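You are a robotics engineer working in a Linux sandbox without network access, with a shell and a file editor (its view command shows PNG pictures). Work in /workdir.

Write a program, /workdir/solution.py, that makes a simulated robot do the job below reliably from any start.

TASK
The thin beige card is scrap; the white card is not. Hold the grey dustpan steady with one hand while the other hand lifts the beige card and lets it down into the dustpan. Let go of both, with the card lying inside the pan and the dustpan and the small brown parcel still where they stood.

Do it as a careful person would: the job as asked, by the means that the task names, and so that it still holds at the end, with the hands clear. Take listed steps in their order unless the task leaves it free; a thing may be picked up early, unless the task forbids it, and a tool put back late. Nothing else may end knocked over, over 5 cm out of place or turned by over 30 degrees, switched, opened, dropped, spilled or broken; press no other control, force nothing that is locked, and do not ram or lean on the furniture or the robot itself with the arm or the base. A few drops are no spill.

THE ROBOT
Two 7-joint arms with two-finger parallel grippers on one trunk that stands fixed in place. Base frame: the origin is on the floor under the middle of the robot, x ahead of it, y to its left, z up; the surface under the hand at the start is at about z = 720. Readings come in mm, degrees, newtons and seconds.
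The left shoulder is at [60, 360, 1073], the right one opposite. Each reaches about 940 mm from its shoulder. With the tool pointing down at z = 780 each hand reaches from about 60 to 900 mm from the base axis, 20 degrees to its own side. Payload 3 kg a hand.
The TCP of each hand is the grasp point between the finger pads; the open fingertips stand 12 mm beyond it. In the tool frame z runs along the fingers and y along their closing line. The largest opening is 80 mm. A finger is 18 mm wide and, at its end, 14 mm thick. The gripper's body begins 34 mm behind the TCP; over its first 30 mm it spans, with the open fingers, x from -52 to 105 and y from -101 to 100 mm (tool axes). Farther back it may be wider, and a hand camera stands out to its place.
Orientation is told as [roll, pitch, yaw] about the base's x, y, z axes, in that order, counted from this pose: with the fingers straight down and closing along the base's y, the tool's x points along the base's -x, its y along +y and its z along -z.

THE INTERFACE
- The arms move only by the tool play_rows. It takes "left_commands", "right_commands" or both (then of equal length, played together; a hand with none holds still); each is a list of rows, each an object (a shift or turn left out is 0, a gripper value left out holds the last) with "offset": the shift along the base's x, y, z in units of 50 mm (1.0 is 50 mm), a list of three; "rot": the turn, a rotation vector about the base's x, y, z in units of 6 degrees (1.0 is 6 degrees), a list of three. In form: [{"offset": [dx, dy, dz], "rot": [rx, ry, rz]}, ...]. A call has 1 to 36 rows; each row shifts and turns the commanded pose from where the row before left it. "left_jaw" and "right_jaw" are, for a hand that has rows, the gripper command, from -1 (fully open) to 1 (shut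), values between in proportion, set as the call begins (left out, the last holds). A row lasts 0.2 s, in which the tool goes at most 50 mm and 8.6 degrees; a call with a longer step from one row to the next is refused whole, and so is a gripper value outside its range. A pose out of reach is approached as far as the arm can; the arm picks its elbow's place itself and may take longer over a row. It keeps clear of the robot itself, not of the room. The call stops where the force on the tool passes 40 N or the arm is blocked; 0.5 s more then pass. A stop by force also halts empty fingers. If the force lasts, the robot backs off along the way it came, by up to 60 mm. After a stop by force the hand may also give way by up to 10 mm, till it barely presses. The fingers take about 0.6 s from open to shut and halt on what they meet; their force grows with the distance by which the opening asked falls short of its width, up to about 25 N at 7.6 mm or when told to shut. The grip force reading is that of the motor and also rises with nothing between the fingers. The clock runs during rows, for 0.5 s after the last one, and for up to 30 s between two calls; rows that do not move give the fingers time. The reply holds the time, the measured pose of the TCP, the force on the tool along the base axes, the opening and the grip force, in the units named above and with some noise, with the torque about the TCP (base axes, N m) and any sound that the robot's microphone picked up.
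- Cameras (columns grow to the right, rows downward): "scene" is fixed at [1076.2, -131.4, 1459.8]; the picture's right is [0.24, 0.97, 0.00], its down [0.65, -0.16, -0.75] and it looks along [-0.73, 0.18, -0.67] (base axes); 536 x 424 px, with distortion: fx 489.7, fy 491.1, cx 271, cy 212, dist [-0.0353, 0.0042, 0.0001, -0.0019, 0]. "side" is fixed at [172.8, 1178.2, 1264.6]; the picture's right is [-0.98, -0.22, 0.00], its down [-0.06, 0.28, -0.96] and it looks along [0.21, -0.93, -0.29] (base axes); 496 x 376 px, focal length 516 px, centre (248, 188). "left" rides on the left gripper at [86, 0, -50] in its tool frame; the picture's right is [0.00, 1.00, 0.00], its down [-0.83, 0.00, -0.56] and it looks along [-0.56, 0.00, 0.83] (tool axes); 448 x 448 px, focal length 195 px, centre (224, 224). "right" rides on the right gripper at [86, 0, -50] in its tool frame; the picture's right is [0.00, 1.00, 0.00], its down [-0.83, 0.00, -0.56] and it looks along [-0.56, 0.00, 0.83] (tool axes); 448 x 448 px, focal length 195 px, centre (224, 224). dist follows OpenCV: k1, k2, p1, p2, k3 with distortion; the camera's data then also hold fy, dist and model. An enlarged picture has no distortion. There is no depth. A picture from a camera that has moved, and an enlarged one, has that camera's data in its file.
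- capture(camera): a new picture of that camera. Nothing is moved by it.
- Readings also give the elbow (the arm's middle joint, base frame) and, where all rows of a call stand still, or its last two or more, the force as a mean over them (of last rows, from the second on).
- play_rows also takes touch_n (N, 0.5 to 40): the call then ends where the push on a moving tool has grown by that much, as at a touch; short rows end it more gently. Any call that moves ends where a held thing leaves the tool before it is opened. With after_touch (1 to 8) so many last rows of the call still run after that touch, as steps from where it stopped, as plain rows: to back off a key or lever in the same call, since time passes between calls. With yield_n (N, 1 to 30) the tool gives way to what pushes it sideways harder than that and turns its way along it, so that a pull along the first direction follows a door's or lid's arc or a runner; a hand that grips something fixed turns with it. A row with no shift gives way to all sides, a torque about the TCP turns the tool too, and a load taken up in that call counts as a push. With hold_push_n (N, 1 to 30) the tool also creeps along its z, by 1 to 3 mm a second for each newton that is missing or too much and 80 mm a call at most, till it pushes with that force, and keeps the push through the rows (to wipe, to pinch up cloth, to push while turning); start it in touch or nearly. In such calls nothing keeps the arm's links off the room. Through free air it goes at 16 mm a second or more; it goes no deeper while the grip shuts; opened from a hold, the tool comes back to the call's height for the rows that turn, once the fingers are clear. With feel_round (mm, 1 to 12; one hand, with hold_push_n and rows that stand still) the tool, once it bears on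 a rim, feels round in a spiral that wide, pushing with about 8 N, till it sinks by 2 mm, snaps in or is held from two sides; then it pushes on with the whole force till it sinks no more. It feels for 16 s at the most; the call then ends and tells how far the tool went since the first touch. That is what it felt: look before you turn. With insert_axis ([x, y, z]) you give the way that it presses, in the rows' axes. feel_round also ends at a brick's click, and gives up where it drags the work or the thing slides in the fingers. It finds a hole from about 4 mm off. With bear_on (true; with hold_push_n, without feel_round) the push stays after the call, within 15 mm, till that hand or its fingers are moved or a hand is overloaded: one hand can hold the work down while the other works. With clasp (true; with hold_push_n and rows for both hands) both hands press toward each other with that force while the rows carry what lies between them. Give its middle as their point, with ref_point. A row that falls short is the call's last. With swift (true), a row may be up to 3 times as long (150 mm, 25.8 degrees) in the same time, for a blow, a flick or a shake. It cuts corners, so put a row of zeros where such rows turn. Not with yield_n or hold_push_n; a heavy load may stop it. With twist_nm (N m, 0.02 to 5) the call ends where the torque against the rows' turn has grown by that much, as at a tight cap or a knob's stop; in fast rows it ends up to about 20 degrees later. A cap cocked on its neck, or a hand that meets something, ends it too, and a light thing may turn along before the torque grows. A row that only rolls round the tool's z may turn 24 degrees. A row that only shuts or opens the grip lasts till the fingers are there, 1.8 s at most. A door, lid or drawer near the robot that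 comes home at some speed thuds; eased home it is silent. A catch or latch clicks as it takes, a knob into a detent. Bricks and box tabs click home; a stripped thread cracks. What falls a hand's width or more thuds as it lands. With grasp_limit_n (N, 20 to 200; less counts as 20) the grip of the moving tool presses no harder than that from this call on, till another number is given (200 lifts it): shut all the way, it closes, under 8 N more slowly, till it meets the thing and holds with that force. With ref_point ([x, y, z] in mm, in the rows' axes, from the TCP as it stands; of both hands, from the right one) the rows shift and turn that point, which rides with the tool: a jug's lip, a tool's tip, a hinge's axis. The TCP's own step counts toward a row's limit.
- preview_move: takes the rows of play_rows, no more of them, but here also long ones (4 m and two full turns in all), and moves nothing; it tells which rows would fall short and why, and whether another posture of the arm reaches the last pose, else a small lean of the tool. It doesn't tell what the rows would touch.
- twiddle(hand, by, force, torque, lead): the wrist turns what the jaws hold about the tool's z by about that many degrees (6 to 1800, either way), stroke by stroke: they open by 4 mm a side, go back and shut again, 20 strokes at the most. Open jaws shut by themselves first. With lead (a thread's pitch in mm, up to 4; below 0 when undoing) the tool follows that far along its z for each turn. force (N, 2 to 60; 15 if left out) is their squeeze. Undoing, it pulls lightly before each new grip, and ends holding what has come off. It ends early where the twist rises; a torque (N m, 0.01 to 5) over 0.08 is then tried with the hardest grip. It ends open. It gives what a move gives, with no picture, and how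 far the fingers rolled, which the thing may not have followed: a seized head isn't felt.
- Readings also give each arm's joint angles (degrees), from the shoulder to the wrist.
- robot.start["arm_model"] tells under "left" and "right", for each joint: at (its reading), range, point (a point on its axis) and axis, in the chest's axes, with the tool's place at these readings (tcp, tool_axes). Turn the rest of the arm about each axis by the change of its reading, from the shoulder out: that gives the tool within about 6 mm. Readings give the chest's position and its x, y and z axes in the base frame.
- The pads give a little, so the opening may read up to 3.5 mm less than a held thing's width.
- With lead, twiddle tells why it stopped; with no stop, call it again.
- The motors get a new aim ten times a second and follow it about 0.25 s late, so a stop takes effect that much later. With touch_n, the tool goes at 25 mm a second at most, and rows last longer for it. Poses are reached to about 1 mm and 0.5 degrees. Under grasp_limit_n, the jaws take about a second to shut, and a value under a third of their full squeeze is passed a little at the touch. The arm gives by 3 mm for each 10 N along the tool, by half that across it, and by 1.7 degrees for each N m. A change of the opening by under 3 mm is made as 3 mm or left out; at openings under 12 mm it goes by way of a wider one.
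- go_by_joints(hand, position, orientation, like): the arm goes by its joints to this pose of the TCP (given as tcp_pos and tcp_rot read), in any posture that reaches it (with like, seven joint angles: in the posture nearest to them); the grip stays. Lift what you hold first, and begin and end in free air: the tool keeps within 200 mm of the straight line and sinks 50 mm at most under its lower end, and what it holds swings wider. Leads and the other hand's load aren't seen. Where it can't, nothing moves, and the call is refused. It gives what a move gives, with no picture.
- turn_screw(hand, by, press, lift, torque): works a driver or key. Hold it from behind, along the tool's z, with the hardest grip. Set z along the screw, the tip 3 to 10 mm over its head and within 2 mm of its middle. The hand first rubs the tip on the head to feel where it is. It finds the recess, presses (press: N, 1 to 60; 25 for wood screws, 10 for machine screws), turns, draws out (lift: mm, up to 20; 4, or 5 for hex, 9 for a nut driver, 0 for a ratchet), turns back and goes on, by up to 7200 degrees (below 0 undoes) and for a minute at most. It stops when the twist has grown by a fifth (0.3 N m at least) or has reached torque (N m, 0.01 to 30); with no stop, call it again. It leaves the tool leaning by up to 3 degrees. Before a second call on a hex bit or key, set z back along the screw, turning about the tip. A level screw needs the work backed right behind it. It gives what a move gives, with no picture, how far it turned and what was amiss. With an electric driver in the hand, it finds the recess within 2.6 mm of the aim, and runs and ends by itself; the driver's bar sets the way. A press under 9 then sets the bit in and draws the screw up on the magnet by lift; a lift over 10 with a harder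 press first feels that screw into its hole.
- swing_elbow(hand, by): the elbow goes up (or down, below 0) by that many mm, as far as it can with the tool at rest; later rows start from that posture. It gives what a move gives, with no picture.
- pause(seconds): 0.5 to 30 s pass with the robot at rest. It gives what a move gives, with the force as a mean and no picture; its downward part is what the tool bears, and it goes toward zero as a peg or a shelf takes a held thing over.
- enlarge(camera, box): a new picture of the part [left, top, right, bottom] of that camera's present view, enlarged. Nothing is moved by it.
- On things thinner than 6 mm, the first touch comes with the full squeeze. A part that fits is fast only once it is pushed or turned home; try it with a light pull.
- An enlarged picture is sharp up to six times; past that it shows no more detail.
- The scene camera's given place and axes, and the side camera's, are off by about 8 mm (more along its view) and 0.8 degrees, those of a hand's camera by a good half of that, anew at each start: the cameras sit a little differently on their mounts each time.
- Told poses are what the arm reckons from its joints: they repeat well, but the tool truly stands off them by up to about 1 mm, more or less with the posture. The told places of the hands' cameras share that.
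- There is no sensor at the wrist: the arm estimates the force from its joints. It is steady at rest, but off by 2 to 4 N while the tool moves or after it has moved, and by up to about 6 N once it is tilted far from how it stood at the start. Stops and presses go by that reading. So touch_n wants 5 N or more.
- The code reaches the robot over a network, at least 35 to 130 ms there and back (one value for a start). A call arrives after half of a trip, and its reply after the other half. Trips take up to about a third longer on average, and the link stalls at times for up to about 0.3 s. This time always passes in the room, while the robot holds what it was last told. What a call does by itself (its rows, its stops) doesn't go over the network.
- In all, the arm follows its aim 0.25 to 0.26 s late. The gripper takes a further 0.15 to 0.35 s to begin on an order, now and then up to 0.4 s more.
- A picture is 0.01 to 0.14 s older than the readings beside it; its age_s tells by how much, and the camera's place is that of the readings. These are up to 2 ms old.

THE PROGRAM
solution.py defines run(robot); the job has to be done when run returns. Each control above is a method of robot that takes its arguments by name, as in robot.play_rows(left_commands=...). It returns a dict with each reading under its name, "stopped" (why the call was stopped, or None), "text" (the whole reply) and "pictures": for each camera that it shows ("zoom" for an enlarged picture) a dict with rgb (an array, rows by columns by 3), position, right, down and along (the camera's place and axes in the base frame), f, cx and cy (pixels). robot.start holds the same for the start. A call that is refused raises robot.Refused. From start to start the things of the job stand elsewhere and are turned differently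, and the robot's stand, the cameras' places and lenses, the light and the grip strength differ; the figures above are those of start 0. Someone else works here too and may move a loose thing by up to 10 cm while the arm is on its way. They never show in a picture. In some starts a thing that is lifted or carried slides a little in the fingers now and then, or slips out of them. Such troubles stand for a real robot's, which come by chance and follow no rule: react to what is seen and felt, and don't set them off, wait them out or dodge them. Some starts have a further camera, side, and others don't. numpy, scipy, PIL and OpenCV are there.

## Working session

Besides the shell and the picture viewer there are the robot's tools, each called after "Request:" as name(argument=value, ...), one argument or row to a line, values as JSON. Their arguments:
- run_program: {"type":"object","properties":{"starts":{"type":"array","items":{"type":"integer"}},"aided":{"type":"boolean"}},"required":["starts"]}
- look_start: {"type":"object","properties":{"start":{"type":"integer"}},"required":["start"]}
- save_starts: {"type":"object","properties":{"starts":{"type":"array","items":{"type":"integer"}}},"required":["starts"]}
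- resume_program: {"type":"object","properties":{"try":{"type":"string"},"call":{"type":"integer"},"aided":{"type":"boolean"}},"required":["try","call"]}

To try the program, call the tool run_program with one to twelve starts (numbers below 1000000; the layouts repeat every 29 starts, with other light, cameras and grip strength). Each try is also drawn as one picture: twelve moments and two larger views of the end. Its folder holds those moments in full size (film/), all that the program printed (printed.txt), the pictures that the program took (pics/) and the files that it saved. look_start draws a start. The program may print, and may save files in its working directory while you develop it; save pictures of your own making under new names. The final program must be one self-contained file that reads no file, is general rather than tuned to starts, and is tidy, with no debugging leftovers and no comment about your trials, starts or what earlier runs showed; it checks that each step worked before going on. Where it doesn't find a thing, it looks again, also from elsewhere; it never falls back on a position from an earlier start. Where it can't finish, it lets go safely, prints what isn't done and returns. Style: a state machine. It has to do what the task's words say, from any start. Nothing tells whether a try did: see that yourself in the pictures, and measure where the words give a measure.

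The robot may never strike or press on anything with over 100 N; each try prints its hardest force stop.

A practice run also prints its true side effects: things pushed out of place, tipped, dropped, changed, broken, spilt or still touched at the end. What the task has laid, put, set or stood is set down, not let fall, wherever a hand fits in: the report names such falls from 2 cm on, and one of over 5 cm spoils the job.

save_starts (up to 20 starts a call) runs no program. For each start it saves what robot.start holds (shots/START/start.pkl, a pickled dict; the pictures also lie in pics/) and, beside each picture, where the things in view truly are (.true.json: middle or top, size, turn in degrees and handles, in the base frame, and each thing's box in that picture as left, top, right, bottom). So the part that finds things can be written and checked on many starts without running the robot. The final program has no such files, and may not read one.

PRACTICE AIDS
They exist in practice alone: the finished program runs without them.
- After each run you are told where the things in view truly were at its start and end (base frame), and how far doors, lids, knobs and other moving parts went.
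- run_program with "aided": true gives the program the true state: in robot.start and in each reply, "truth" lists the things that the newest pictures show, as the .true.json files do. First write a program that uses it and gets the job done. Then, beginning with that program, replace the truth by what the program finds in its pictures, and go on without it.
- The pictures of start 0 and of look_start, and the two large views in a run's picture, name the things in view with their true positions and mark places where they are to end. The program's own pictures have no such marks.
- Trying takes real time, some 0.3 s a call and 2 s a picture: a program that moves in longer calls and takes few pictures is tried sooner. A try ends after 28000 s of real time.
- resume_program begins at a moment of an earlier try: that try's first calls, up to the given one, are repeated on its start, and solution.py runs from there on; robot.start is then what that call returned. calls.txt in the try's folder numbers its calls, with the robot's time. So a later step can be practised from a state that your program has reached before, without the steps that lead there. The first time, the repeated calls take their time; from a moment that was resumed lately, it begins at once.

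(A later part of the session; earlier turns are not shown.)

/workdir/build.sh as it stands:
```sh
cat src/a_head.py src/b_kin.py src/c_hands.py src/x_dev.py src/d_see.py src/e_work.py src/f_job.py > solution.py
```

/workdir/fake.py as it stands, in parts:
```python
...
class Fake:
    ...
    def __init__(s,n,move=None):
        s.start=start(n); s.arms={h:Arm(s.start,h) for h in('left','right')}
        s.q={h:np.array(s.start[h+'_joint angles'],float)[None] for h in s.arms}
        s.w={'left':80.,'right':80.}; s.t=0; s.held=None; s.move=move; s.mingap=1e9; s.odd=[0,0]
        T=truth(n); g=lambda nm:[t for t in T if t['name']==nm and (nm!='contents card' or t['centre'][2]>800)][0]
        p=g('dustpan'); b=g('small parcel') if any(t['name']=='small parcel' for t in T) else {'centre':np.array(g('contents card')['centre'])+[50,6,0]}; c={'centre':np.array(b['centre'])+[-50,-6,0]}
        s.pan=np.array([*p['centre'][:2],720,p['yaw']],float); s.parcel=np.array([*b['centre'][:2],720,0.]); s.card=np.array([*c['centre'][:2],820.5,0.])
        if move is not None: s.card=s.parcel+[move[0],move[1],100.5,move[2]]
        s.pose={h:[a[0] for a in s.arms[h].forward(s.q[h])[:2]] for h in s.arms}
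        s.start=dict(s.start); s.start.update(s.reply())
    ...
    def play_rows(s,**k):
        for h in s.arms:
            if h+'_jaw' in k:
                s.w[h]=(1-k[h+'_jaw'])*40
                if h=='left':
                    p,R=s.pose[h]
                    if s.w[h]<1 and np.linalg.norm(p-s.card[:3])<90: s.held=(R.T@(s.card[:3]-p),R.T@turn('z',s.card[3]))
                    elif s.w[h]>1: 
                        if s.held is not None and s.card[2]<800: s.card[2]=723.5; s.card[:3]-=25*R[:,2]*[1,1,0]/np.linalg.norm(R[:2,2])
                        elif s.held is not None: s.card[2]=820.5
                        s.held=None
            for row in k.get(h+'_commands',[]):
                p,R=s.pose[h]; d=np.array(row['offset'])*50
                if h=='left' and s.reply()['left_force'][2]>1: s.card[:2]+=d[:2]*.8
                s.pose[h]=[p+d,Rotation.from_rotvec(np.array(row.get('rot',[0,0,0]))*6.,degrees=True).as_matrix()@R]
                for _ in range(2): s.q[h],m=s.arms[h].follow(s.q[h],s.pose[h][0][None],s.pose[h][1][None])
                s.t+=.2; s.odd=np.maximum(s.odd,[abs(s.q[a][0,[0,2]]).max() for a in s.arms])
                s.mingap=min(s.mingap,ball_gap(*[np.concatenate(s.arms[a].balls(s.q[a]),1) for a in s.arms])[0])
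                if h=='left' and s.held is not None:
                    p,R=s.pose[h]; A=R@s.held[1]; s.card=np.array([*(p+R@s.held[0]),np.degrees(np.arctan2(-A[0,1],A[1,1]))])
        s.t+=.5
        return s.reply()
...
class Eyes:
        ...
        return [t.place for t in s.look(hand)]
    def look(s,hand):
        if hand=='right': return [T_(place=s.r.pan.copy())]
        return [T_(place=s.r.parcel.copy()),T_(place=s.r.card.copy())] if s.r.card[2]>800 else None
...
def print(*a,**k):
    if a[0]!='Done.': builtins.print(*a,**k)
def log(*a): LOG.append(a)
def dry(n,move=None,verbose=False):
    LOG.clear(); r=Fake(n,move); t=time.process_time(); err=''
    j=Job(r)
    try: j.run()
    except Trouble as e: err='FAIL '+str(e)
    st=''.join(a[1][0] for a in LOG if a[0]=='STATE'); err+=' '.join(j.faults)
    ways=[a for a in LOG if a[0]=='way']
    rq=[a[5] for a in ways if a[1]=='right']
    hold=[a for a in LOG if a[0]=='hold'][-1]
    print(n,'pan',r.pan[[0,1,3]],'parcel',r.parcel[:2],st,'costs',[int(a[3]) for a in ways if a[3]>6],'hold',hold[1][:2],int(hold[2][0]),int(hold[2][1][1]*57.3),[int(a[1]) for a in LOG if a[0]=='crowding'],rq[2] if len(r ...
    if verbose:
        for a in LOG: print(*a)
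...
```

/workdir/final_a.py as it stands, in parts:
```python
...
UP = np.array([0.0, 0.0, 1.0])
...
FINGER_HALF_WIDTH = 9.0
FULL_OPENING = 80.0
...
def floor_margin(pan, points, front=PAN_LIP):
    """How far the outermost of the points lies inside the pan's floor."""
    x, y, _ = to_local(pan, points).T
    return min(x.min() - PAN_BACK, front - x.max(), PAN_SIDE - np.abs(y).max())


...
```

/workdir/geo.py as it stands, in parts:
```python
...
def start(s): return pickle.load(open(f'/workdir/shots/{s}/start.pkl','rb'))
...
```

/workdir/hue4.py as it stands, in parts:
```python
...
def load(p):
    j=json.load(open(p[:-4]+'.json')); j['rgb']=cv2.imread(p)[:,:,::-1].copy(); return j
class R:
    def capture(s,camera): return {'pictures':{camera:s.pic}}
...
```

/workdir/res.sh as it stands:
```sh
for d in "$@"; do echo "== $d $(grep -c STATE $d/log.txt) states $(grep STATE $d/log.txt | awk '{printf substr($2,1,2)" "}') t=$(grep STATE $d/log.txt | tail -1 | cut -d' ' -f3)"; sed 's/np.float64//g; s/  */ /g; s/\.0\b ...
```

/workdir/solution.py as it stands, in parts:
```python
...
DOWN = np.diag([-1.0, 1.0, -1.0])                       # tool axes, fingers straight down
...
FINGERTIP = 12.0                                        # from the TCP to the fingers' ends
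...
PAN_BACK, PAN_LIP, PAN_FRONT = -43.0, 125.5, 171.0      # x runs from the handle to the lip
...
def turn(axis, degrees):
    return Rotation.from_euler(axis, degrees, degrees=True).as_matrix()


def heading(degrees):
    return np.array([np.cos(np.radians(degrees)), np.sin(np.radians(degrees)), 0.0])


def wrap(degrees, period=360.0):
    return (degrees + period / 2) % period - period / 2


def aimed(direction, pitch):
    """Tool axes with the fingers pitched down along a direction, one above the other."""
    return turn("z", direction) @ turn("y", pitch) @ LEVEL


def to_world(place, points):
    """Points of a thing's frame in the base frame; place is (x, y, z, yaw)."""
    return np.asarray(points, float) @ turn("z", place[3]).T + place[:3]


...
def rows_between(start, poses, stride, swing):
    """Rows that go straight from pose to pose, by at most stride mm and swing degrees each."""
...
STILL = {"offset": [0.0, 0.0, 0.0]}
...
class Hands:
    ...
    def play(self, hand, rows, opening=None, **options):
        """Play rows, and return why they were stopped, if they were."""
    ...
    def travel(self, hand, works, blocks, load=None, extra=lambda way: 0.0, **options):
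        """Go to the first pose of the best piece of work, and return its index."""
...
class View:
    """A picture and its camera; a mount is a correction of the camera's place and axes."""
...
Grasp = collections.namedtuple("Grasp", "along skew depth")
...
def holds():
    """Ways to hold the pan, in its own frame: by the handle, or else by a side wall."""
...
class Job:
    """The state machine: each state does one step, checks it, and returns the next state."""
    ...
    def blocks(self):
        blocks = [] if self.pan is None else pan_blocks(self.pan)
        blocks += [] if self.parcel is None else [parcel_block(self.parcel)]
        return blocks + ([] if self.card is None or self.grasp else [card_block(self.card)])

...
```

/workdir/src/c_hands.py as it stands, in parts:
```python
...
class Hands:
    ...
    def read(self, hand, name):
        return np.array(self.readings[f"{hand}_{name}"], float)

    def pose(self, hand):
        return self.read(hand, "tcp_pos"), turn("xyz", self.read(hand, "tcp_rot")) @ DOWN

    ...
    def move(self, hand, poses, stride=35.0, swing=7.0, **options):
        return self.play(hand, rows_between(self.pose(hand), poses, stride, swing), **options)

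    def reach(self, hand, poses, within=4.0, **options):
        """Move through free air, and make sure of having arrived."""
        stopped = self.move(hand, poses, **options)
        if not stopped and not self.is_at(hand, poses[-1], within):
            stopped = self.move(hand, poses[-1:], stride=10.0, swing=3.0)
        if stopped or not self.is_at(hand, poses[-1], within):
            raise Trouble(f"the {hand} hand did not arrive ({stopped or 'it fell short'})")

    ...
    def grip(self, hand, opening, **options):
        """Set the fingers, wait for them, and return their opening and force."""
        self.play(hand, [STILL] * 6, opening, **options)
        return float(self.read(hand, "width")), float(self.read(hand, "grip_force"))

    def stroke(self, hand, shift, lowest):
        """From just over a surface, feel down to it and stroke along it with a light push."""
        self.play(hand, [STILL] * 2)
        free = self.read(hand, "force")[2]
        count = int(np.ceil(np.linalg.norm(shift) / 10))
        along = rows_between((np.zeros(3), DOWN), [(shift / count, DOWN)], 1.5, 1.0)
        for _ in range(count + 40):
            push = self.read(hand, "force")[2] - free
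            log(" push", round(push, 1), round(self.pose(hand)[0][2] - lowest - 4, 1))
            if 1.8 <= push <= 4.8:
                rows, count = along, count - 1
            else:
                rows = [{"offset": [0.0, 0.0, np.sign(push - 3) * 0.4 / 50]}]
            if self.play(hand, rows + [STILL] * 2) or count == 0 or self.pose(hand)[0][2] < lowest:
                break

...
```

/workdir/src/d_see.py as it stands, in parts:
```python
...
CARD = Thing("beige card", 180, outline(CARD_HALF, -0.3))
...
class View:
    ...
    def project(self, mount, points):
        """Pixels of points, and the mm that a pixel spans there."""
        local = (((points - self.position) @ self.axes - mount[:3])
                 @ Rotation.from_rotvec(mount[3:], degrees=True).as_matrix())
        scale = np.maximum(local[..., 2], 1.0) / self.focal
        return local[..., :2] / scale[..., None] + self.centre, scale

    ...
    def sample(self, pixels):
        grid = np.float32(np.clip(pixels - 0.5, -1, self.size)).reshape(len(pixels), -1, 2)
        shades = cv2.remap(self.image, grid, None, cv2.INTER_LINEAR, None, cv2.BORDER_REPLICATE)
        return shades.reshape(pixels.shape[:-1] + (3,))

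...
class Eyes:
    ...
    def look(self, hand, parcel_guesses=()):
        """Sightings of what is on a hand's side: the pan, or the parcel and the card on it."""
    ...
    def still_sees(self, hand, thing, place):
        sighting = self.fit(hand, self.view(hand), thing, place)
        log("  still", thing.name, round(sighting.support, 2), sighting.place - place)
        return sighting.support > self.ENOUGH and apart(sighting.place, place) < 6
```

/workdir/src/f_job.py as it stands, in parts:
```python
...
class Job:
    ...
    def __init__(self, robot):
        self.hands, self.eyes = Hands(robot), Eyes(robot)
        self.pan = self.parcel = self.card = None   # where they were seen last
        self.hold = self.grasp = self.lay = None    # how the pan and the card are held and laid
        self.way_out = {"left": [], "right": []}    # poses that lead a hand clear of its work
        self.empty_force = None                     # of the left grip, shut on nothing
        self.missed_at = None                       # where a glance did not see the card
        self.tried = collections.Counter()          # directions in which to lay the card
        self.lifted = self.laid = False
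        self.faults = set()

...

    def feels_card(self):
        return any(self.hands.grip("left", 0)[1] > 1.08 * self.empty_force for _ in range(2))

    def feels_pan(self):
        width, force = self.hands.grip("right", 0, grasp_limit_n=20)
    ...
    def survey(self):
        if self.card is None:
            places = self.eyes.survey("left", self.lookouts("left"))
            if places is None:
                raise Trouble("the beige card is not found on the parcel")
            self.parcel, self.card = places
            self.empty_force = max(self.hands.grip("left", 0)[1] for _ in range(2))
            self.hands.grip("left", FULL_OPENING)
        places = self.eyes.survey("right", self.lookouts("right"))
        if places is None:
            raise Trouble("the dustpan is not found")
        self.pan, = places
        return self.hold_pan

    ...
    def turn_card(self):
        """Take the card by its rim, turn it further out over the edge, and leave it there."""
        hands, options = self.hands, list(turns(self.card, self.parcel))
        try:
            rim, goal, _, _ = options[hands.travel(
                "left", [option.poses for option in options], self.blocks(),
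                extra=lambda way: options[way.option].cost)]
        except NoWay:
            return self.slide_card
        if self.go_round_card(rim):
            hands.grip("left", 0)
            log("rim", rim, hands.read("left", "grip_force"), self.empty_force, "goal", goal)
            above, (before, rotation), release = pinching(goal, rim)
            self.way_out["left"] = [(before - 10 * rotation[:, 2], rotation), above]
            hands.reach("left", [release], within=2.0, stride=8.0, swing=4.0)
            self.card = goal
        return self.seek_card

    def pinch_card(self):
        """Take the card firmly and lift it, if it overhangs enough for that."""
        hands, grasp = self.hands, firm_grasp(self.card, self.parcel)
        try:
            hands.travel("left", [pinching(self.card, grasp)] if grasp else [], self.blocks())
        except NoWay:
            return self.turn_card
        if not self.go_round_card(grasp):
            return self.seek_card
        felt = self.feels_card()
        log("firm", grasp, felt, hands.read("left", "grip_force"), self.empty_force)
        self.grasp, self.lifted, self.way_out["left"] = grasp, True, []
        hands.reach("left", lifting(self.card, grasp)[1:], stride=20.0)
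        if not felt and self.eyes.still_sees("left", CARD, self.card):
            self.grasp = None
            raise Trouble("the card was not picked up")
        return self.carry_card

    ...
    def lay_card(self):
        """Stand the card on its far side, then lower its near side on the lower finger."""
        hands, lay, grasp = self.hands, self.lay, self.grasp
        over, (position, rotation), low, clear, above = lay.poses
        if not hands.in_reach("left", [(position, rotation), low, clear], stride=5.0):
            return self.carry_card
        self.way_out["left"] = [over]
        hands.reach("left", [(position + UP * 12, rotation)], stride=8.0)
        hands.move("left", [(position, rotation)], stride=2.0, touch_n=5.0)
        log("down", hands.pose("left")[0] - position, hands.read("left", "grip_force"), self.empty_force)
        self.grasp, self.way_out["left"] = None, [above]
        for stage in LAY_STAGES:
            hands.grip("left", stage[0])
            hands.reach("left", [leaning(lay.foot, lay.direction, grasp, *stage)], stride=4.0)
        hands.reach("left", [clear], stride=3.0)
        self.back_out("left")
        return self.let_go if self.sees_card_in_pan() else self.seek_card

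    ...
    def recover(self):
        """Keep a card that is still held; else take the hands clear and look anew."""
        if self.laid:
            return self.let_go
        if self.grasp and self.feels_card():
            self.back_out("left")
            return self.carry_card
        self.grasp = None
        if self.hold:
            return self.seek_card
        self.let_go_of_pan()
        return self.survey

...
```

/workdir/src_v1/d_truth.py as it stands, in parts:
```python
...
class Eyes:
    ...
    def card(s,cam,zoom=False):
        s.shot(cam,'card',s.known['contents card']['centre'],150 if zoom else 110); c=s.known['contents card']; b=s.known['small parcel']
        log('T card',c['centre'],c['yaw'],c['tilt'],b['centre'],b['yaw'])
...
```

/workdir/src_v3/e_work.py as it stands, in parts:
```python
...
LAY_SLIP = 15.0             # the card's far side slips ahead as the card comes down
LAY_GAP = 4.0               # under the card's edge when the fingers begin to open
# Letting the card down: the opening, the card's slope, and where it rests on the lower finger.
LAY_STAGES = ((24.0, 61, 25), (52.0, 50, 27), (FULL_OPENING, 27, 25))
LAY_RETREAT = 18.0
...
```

```bash
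cd /workdir && python3 - <<'EOF'
def sub(f,a,b):
    s=open(f).read(); assert s.count(a)==1,(f,a,s.count(a)); open(f,'w').write(s.replace(a,b))
d='src/d_see.py'; f='src/f_job.py'; c='src/c_hands.py'; e='src/e_work.py'
s=open(d).read().rstrip('\n')+'''

    def sees_held_card(self, hand, pose):
        """Whether a card shows as a light line between the dark pads of the shut fingers."""
        pads = np.array([[[FINGER_HALF_WIDTH, y, z] for y in np.linspace(-6, 6, 25)]
                         for z in range(3, 10)])
        view = self.view(hand)
        pixels = view.project(self.mounts[hand], pose[0] + pads @ pose[1].T)[0]
        log("  held", np.ptp(view.sample(pixels)[..., 0].mean(axis=0)).round(2))
        return np.ptp(view.sample(pixels)[..., 0].mean(axis=0)) > 0.25
'''
open(d,'w').write(s)
sub(c,'''    def stroke(self, hand, shift, lowest):
''','''    def feel_down(self, hand, pose):
        """Sink to a pose, or to where something is touched twice at the same height."""
        touched_at = pose[0][2]
        for _ in range(4):
            stopped = self.move(hand, [pose], stride=2.5, touch_n=5.0)
            position, rotation = self.pose(hand)
            log("  feel", stopped, position - pose[0])
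            if not stopped or abs(position[2] - touched_at) < 4:
                return
            touched_at = position[2]
            self.move(hand, [(position + UP * 5, rotation)], stride=5.0)

    def stroke(self, hand, shift, lowest):
''')
sub(e,'''LAY_GAP = 4.0               # under the card's edge when the fingers begin to open
''','''LAY_GAP = 4.0               # under the card's edge when the fingers begin to open
LAY_FEEL = 32.0             # a card that has slid in the fingers may touch this much sooner
''')
sub(f,'''        self.empty_force = None                     # of the left grip, shut on nothing
''','')
sub(f,'''    def feels_card(self):
        return any(self.hands.grip("left", 0)[1] > 1.08 * self.empty_force for _ in range(2))
''','''    def holds_card(self):
        return self.eyes.sees_held_card("left", self.hands.pose("left"))
''')
sub(f,'''            self.empty_force = max(self.hands.grip("left", 0)[1] for _ in range(2))
            self.hands.grip("left", FULL_OPENING)
''','')
sub(f,'''            log("rim", rim, hands.read("left", "grip_force"), self.empty_force, "goal", goal)''','''            log("rim", rim, hands.read("left", "grip_force"), "goal", goal)''')
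sub(f,'''        felt = self.feels_card()
        log("firm", grasp, felt, hands.read("left", "grip_force"), self.empty_force)
''','''        hands.grip("left", 0)
        log("firm", grasp, hands.read("left", "grip_force"), hands.read("left", "width"))
''')
sub(f,'''        if not felt and self.eyes.still_sees("left", CARD, self.card):''','''        if not self.holds_card() and self.eyes.still_sees("left", CARD, self.card):''')
sub(f,'''        hands.reach("left", [(position + UP * 12, rotation)], stride=8.0)
        hands.move("left", [(position, rotation)], stride=2.0, touch_n=5.0)
        log("down", hands.pose("left")[0] - position, hands.read("left", "grip_force"), self.empty_force)
''','''        hands.reach("left", [(position + UP * LAY_FEEL, rotation)], stride=8.0)
        hands.feel_down("left", (position, rotation))
''')
sub(f,'if self.grasp and self.feels_card():','if self.grasp and self.holds_card():')
s=open('fake.py').read()
s=s.replace("def look(s,hand):","def sees_held_card(s,*a): return s.r.held is not None\n    def look(s,hand,g=()):")
s=s.replace("s.card=np.array([*(p+R@s.held[0]),np.degrees(np.arctan2(-A[0,1],A[1,1]))])","s.card=np.array([*(p+R@s.held[0]),np.degrees(np.arctan2(-A[0,1],A[1,1]))]); s.trail.append((np.degrees(np.arccos(min(1,abs(R[2,1])))),floor_margin(s.pan,s.card[None,:3]),s.card[2]))")
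s=s.replace("s.odd=[0,0]","s.odd=[0,0]; s.trail=[]")
s=s.replace("    if verbose:","    print('   steep out',[(sum(t>a and m<30 for t,m,z in r.trail)) for a in (25,35,45,55)],'of',sum(t>35 for t,m,z in r.trail),'zmax',int(max(z for t,m,z in r.trail)))\n    if verbose:")
open('fake.py','w').write(s)
EOF
cat off.py | head -20; sh build.sh; sh dry.sh "0 1 2 3 5 6 7 8" "9 10 11 14 15 18 21 22" | sed 's/np.int64//g' | grep -v "^$" | awk '/steep/{print p, $0; next}{p=$1" "$2" "$3" "$4" "$5}'
```

```text
import sys,time,pickle,glob
src=''.join(open(f'/workdir/src/{n}.py').read() for n in ('a_head','b_kin','c_hands','e_work','f_job'))
exec(src)
def log(*a): pass
from geo import start
from summ import truth
np.set_printoptions(precision=0,suppress=True,linewidth=200)
0 pan [ 449 -194  steep out [(16), (11), (8), (4)] of 31 zmax 926
1 pan [ 431 -284  steep out [(19), (17), (15), (10)] of 37 zmax 911
2 pan [ 458 -358  steep out [(14), (12), (11), (7)] of 34 zmax 890
3 pan [ 468 -354  steep out [(13), (11), (10), (6)] of 34 zmax 890
5 pan [ 384 -327  steep out [(12), (9), (5), (0)] of 32 zmax 944
6 pan [ 501 -227  steep out [(13), (11), (9), (4)] of 39 zmax 934
7 pan [ 441 -291  steep out [(9), (5), (2), (0)] of 31 zmax 945
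8 pan [ 458 -187  steep out [(15), (10), (7), (4)] of 29 zmax 926
9 pan [ 380 -388  steep out [(10), (7), (4), (1)] of 28 zmax 944
10 pan [ 467 -266  steep out [(12), (10), (8), (7)] of 30 zmax 970
11 pan [ 460 -252  steep out [(18), (16), (15), (8)] of 45 zmax 928
14 pan [ 498 -228  steep out [(27), (25), (23), (19)] of 46 zmax 916
15 pan [ 436 -229  steep out [(18), (16), (13), (11)] of 41 zmax 908
18 pan [ 453 -165  steep out [(8), (6), (4), (0)] of 35 zmax 890
21 pan [ 410 -252  steep out [(12), (10), (8), (6)] of 30 zmax 950
22 pan [ 394 -401  steep out [(22), (20), (18), (12)] of 40 zmax 890
```

```bash
cd /workdir && cat > harness.py <<'EOF'
# usage: python3 harness.py try_dir first_state  -> solution.py that resumes the job in that state
import sys,subprocess,pickle
subprocess.run(['sh','build.sh'])
pan,parcel,card,along,state=sys.argv[1:6]
open('solution.py','a').write(f'''

def run(robot):
    robot.start.setdefault("arm_model", {pickle.load(open("shots/0/start.pkl","rb"))["arm_model"]!r})
    job = Job(robot)
    job.pan, job.parcel, job.card = np.array({pan},float), np.array({parcel},float), np.array({card},float)
    job.hold = next(holds()); job.grasp = Grasp({along}, 0.0, 22.0); job.lifted = True
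    p, r = job.hands.pose("right"); job.way_out["right"] = [(p + UP * 55, r), (p + UP * 150 + 60 * heading(0), r)]
    job.survey = job.{state}
    job.run()
''')
EOF
python3 harness.py "[453,-165,720,83]" "[500,200,720,0]" "[438,133,820.5,19]" 16 recover
```

```text
(no output)
```

Request:
resume_program(
  try="020_start221",
  call=52,
)

```text
start 221: the program ran to its end; ended at 137 s after 25 calls; force stops 0; side effects: none; picture: runs/029_start221/film.png
truly, at the start (base frame, mm): dustpan middle [453.0, -165.0, 752.0], turned 83.0 degrees; contents card middle [450.0, 194.0, 820.0], turned -90.0 degrees; small parcel middle [500.0, 200.0, 770.0], turned -90.0 degrees; sponge middle [660.0, -60.0, 736.0]; red-ink marker pen middle [685.0, 248.0, 730.0], turned 168.0 degrees; marker cap middle [737.0, 237.0, 731.0], turned 168.0 degrees; polythene sleeve middle [710.0, 100.0, 720.0], its own corners [[612.0, 165.0, 720.0], [619.0, 25.0, 720.0], [809.0, 35.0, 720.0], [801.0, 175.0, 720.0]], 100% lying open
truly, at the end (base frame, mm): dustpan middle [453.0, -164.0, 752.0], turned 83.0 degrees; contents card middle [462.0, -124.0, 724.0], turned -176.0 degrees; small parcel middle [500.0, 200.0, 770.0], turned -90.0 degrees; red-ink marker pen middle [685.0, 248.0, 730.0], turned 168.0 degrees; marker cap middle [737.0, 237.0, 731.0], turned 168.0 degrees; contents card middle [710.0, 350.0, 720.0], turned -104.0 degrees
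truly, parts that move: third bench drawer slides from 0 (shut) to 320 (open) mm: 0 at the start, 0 to 0 on the way, 0 at the end; fourth bench drawer slides from 0 (shut) to 320 (open) mm: 0 at the start, 0 to 0 on the way, 0 at the end; second bench drawer slides from 0 (shut) to 320 (open) mm: 0 at the start, 0 to 0 on the way, 0 at the end
Done.
```

```bash
cd /workdir && SHOW="held\|feel\|RESULT\|TROUBLE\|^lay" sh res.sh runs/029_*; python3 harness.py "[384,-327,720,73]" "[400,200,720,0]" "[338,133,820.5,19]" 8 recover
```

```text
== runs/029_start221 4 states re ca la le  t=123.6
 held 0.91
lay [20 10 3] 263 43.2
 feel stopped in row 5 (left hand): the force on the tool changed by as much as was asked; the commanded pose now lies on the row'
 feel stopped in row 4 (left hand): the force on the tool changed by as much as was asked; the commanded pose now lies on the row'
RESULT margin 35 [ 465.1 -125.8 724 -85.8]
```

Request:
resume_program(
  try="020_start208",
  call=51,
)

```text
start 208: the program ran to its end; ended at 118 s after 13 calls; force stops 0; side effects: none; picture: runs/030_start208/film.png
truly, at the start (base frame, mm): dustpan middle [384.0, -327.0, 752.0], turned 73.0 degrees; contents card middle [350.0, 194.0, 820.0], turned -90.0 degrees; small parcel middle [400.0, 200.0, 770.0], turned -90.0 degrees; sponge middle [560.0, -60.0, 736.0]; cushion machine switch middle [845.0, -470.0, 844.0], turned to -10.0 degrees (shut -10.0, open 10.0); polythene sleeve middle [610.0, 100.0, 720.0], its own corners [[511.0, 165.0, 720.0], [519.0, 25.0, 720.0], [709.0, 35.0, 720.0], [701.0, 175.0, 720.0]], 100% lying open; start button middle [845.0, -610.0, 843.0], slid to -0.0 (shut 0.0, open 3.0)
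truly, at the end (base frame, mm): dustpan middle [383.0, -327.0, 752.0], turned 73.0 degrees; contents card middle [405.0, -285.0, 724.0], turned 172.0 degrees; small parcel middle [400.0, 200.0, 770.0], turned -90.0 degrees; red-ink marker pen middle [585.0, 248.0, 730.0], turned 168.0 degrees; marker cap middle [637.0, 237.0, 731.0], turned 168.0 degrees; contents card middle [610.0, 350.0, 720.0], turned -104.0 degrees; polythene sleeve middle [610.0, 100.0, 720.0], its own corners [[511.0, 165.0, 720.0], [519.0, 25.0, 720.0], [709.0, 35.0, 720.0], [701.0, 175.0, 720.0]], 100% lying open; ink pad middle [575.0, 490.0, 726.0], turned -90.0 degrees
truly, parts that move: cushion machine switch turns from -10 (shut) to 10 (open) degrees: -10 at the start, -10 to -10 on the way, -10 at the end; start button slides from 0 (shut) to 3 (open) mm: -0 at the start, -0 to -0 on the way, -0 at the end
Done.
```

```bash
cd /workdir && SHOW="held\|feel\|RESULT\|TROUBLE\|^lay" sh res.sh runs/030_*
```

```text
== runs/030_start208 3 states re se le  t=107.6
 held 0.06
RESULT margin 29.1 [ 407.9 -281.3 724 81.3]
```

```bash
cd /workdir && sh build.sh && python3 - <<'EOF'
import pickle
open('solution.py','a').write(f'''
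ARM={pickle.load(open("shots/0/start.pkl","rb"))["arm_model"]!r}
'''+'''
def where(robot,cam="left"):
    c=robot.capture(camera=cam); T=c["truth"]["things"] if isinstance(c["truth"],dict) else c["truth"]
    for t in T:
        if t["name"]=="contents card" and t["centre"][1]<250:
            return np.array([*t["centre"], t["yaw"]+90]), t["tilt"], t["foot_top_z"]
def run(robot):
    robot.start.setdefault("arm_model", ARM)
    job = Job(robot); h=job.hands
    job.pan, job.parcel = np.array([384,-327,720,73.]), np.array([400,200,720,0.])
    h.travel("left", [[(np.array([430,0,850.]), aimed(-70,65))]], job.blocks())
    h.grip("left", 32)
    h.reach("left",[(h.pose("left")[0]+UP*60,h.pose("left")[1])])
    card=where(robot); print("dropped",card); card=card[0]
    def stroke(card,shift,twist,push,spot=0):
        works=[[(to_world(card,[spot,0,FINGERTIP+z]), turn("z",card[3]+side)@DOWN) for z in (70,3)] for side in (0,180)]
        over,at=works[h.travel("left",works,job.blocks(),opening=50)]
        h.reach("left",[at],stride=10)
        h.play("left",[STILL]*6,hold_push_n=push)
        p,r=h.pose("left")
        print(" stop",h.play("left",rows_between((p,r),[(p+shift,turn("z",twist)@r)],8,4),hold_push_n=push),h.read("left","force"),h.pose("left")[0]-p)
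        p,r=h.pose("left"); h.reach("left",[(p+UP*70,r)])
        new=where(robot); print(push,shift,twist,"->",new[0]-card,new); return new[0]
    card=stroke(card,np.array([-50.,0,0]),0,6)
    card=stroke(card,np.array([40.,0,0]),0,12)
    card=stroke(card,np.array([0.,0,0]),wrap(73-card[3],180),10)
    front=to_world(job.pan,[PAN_FRONT+50,0,0])
    card=stroke(card,(front-card[:3])*[1,1,0],0,10)
    card=stroke(card,-60*heading(73),0,10,20 if abs(wrap(card[3]-73))<90 else -20)
    robot.capture(camera="scene")
''')
EOF
```

```text
(no output)
```

Request:
resume_program(
  try="020_start208",
  call=47,
  aided=true,
)

```text
start 208: the program ran to its end; ended at 152 s after 43 calls; force stops 0; side effects: dustpan is still touched; picture: runs/031_start208/film.png
truly, at the start (base frame, mm): dustpan middle [384.0, -327.0, 752.0], turned 73.0 degrees; contents card middle [350.0, 194.0, 820.0], turned -90.0 degrees; small parcel middle [400.0, 200.0, 770.0], turned -90.0 degrees; sponge middle [560.0, -60.0, 736.0]; cushion machine switch middle [845.0, -470.0, 844.0], turned to -10.0 degrees (shut -10.0, open 10.0); polythene sleeve middle [610.0, 100.0, 720.0], its own corners [[511.0, 165.0, 720.0], [519.0, 25.0, 720.0], [709.0, 35.0, 720.0], [701.0, 175.0, 720.0]], 100% lying open; start button middle [845.0, -610.0, 843.0], slid to -0.0 (shut 0.0, open 3.0)
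truly, at the end (base frame, mm): dustpan middle [382.0, -327.0, 752.0], turned 74.0 degrees; contents card middle [443.0, -114.0, 720.0], turned 177.0 degrees; sponge middle [560.0, -60.0, 736.0]; polythene sleeve middle [610.0, 100.0, 720.0], its own corners [[511.0, 165.0, 720.0], [519.0, 25.0, 720.0], [709.0, 35.0, 720.0], [701.0, 175.0, 720.0]], 100% lying open; small parcel middle [400.0, 200.0, 770.0], turned -90.0 degrees; water pot middle [835.0, -96.0, 766.0], turned -90.0 degrees; red-ink marker pen middle [585.0, 248.0, 730.0], turned 168.0 degrees; marker cap middle [637.0, 237.0, 731.0], turned 168.0 degrees
truly, parts that move: cushion machine switch turns from -10 (shut) to 10 (open) degrees: -10 at the start, -10 to -10 on the way, -10 at the end; start button slides from 0 (shut) to 3 (open) mm: -0 at the start, -0 to -0 on the way, -0 at the end; sealer timer dial turns from 0 (shut) to 120 (open) degrees: 0 at the start, 0 to 0 on the way, 0 at the end
dropped (array([412.,   8., 720., -73.]), 0, [720.0, 721.0])
 stop None [1.8 0.1 6. ] [-48.9  -0.5   0.2]
6 [-50.   0.   0.] 0 -> [-25.  -1.   0.   0.] (array([387.,   7., 720., -73.]), 0, [720.0, 721.0])
 stop None [-4.9 -0.2 12.8] [38.1 -0.2  0.1]
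12 [40.  0.  0.] 0 -> [28. -3.  0.  0.] (array([415.,   4., 720., -73.]), 0, [720.0, 721.0])
 stop None [-0.9 -0.1  8.3] [-0.2 -1.1  0.2]
10 [0. 0. 0.] -34.0 -> [ 1.  2.  0. -7.] (array([416.,   6., 720., -80.]), 0, [720.0, 721.0])
 stop None [0.4 3.5 9.6] [  31.5 -121.     0.4]
10 [  32.6 -121.7    0. ] 0 -> [ 27. -99.   0.   0.] (array([443., -93., 720., -80.]), 0, [720.0, 721.0])
 stop None [2.1 5.9 9.3] [-17.3 -56.3   0. ]
10 [-17.5 -57.4  -0. ] 0 -> [  0. -21.   0. 347.] (array([ 443., -114.,  720.,  267.]), 0, [720.0, 721.0])
```

```bash
cd /workdir && sh build.sh && cat > edge.py <<'EOF'
import sys,glob,json,numpy as np,cv2,os
os.chdir('/tmp'); sys.path.insert(0,'/workdir')
import solution as S
def load(p):
    j=json.load(open(p[:-4]+'.json')); j['rgb']=cv2.imread(p)[:,:,::-1].copy(); return j
ims=[]
for d,px in (('020_start208',400),('020_start204',450),('020_start221',500),('019_start162',500),('017_start123',450)):
    p=sorted(glob.glob(f'/workdir/runs/{d}/pics/*_left.png'))[-1]
    pic=load(p); v=S.View(pic)
    xs=np.arange(px-260,px+60,1.25); ys=np.arange(420,-420,-1.25)
    P=np.stack(np.meshgrid(xs,ys,[720.0]),-1)[:,:,0]
    q=np.float32(v.project(np.zeros(6),P)[0]-0.5)
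    im=cv2.remap(pic['rgb'][:,:,::-1].copy(),q,None,cv2.INTER_LINEAR)
    for k in range(-250,60,50): cv2.line(im,(int((k+260)/1.25),0),(int((k+260)/1.25),12),(0,255,255)); cv2.putText(im,str(k),(int((k+260)/1.25)-14,24),0,0.33,(0,255,255))
    ims.append(im)
cv2.imwrite('/workdir/viz/m162.png',np.hstack(ims))
EOF
python3 edge.py
```

```text
(no output)
```

View /workdir/viz/m162.png

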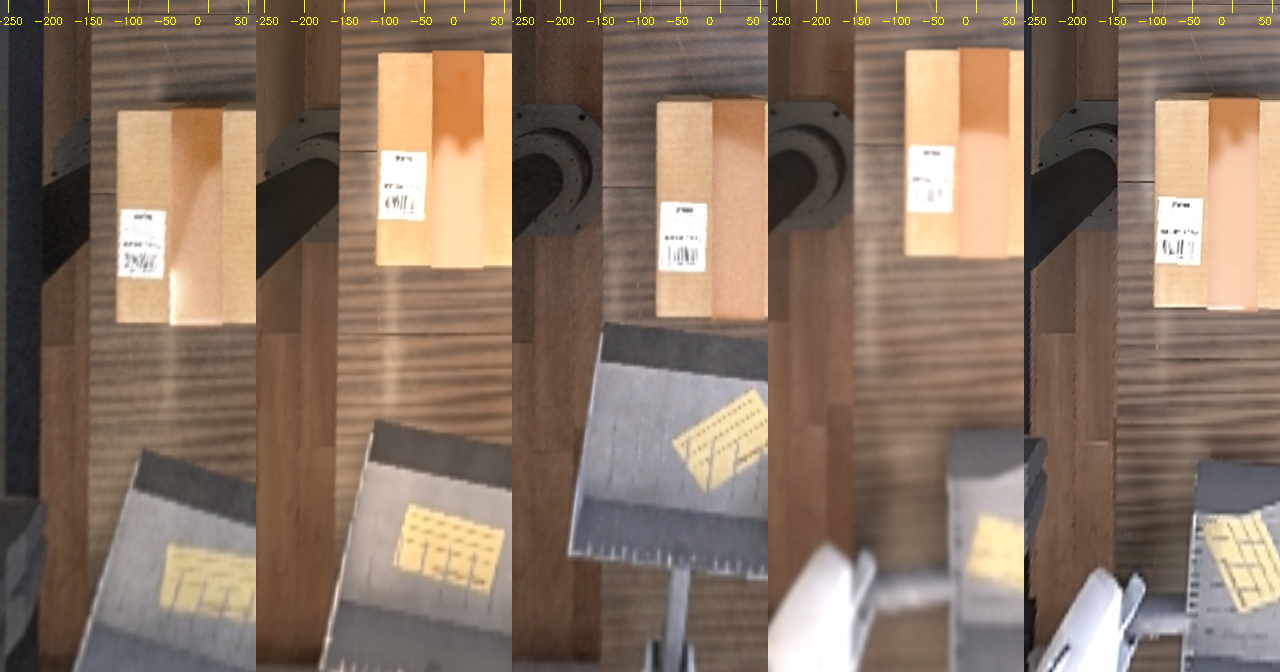

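```bash
cd /workdir && python3 final.py && python3 -c "import solution" && md5sum solution.py && cp solution.py final_b.py
```

```text
unused local candidates score
1225 lines
78b777632b8eadbb29d4e8ceb8e70e30  solution.py
```

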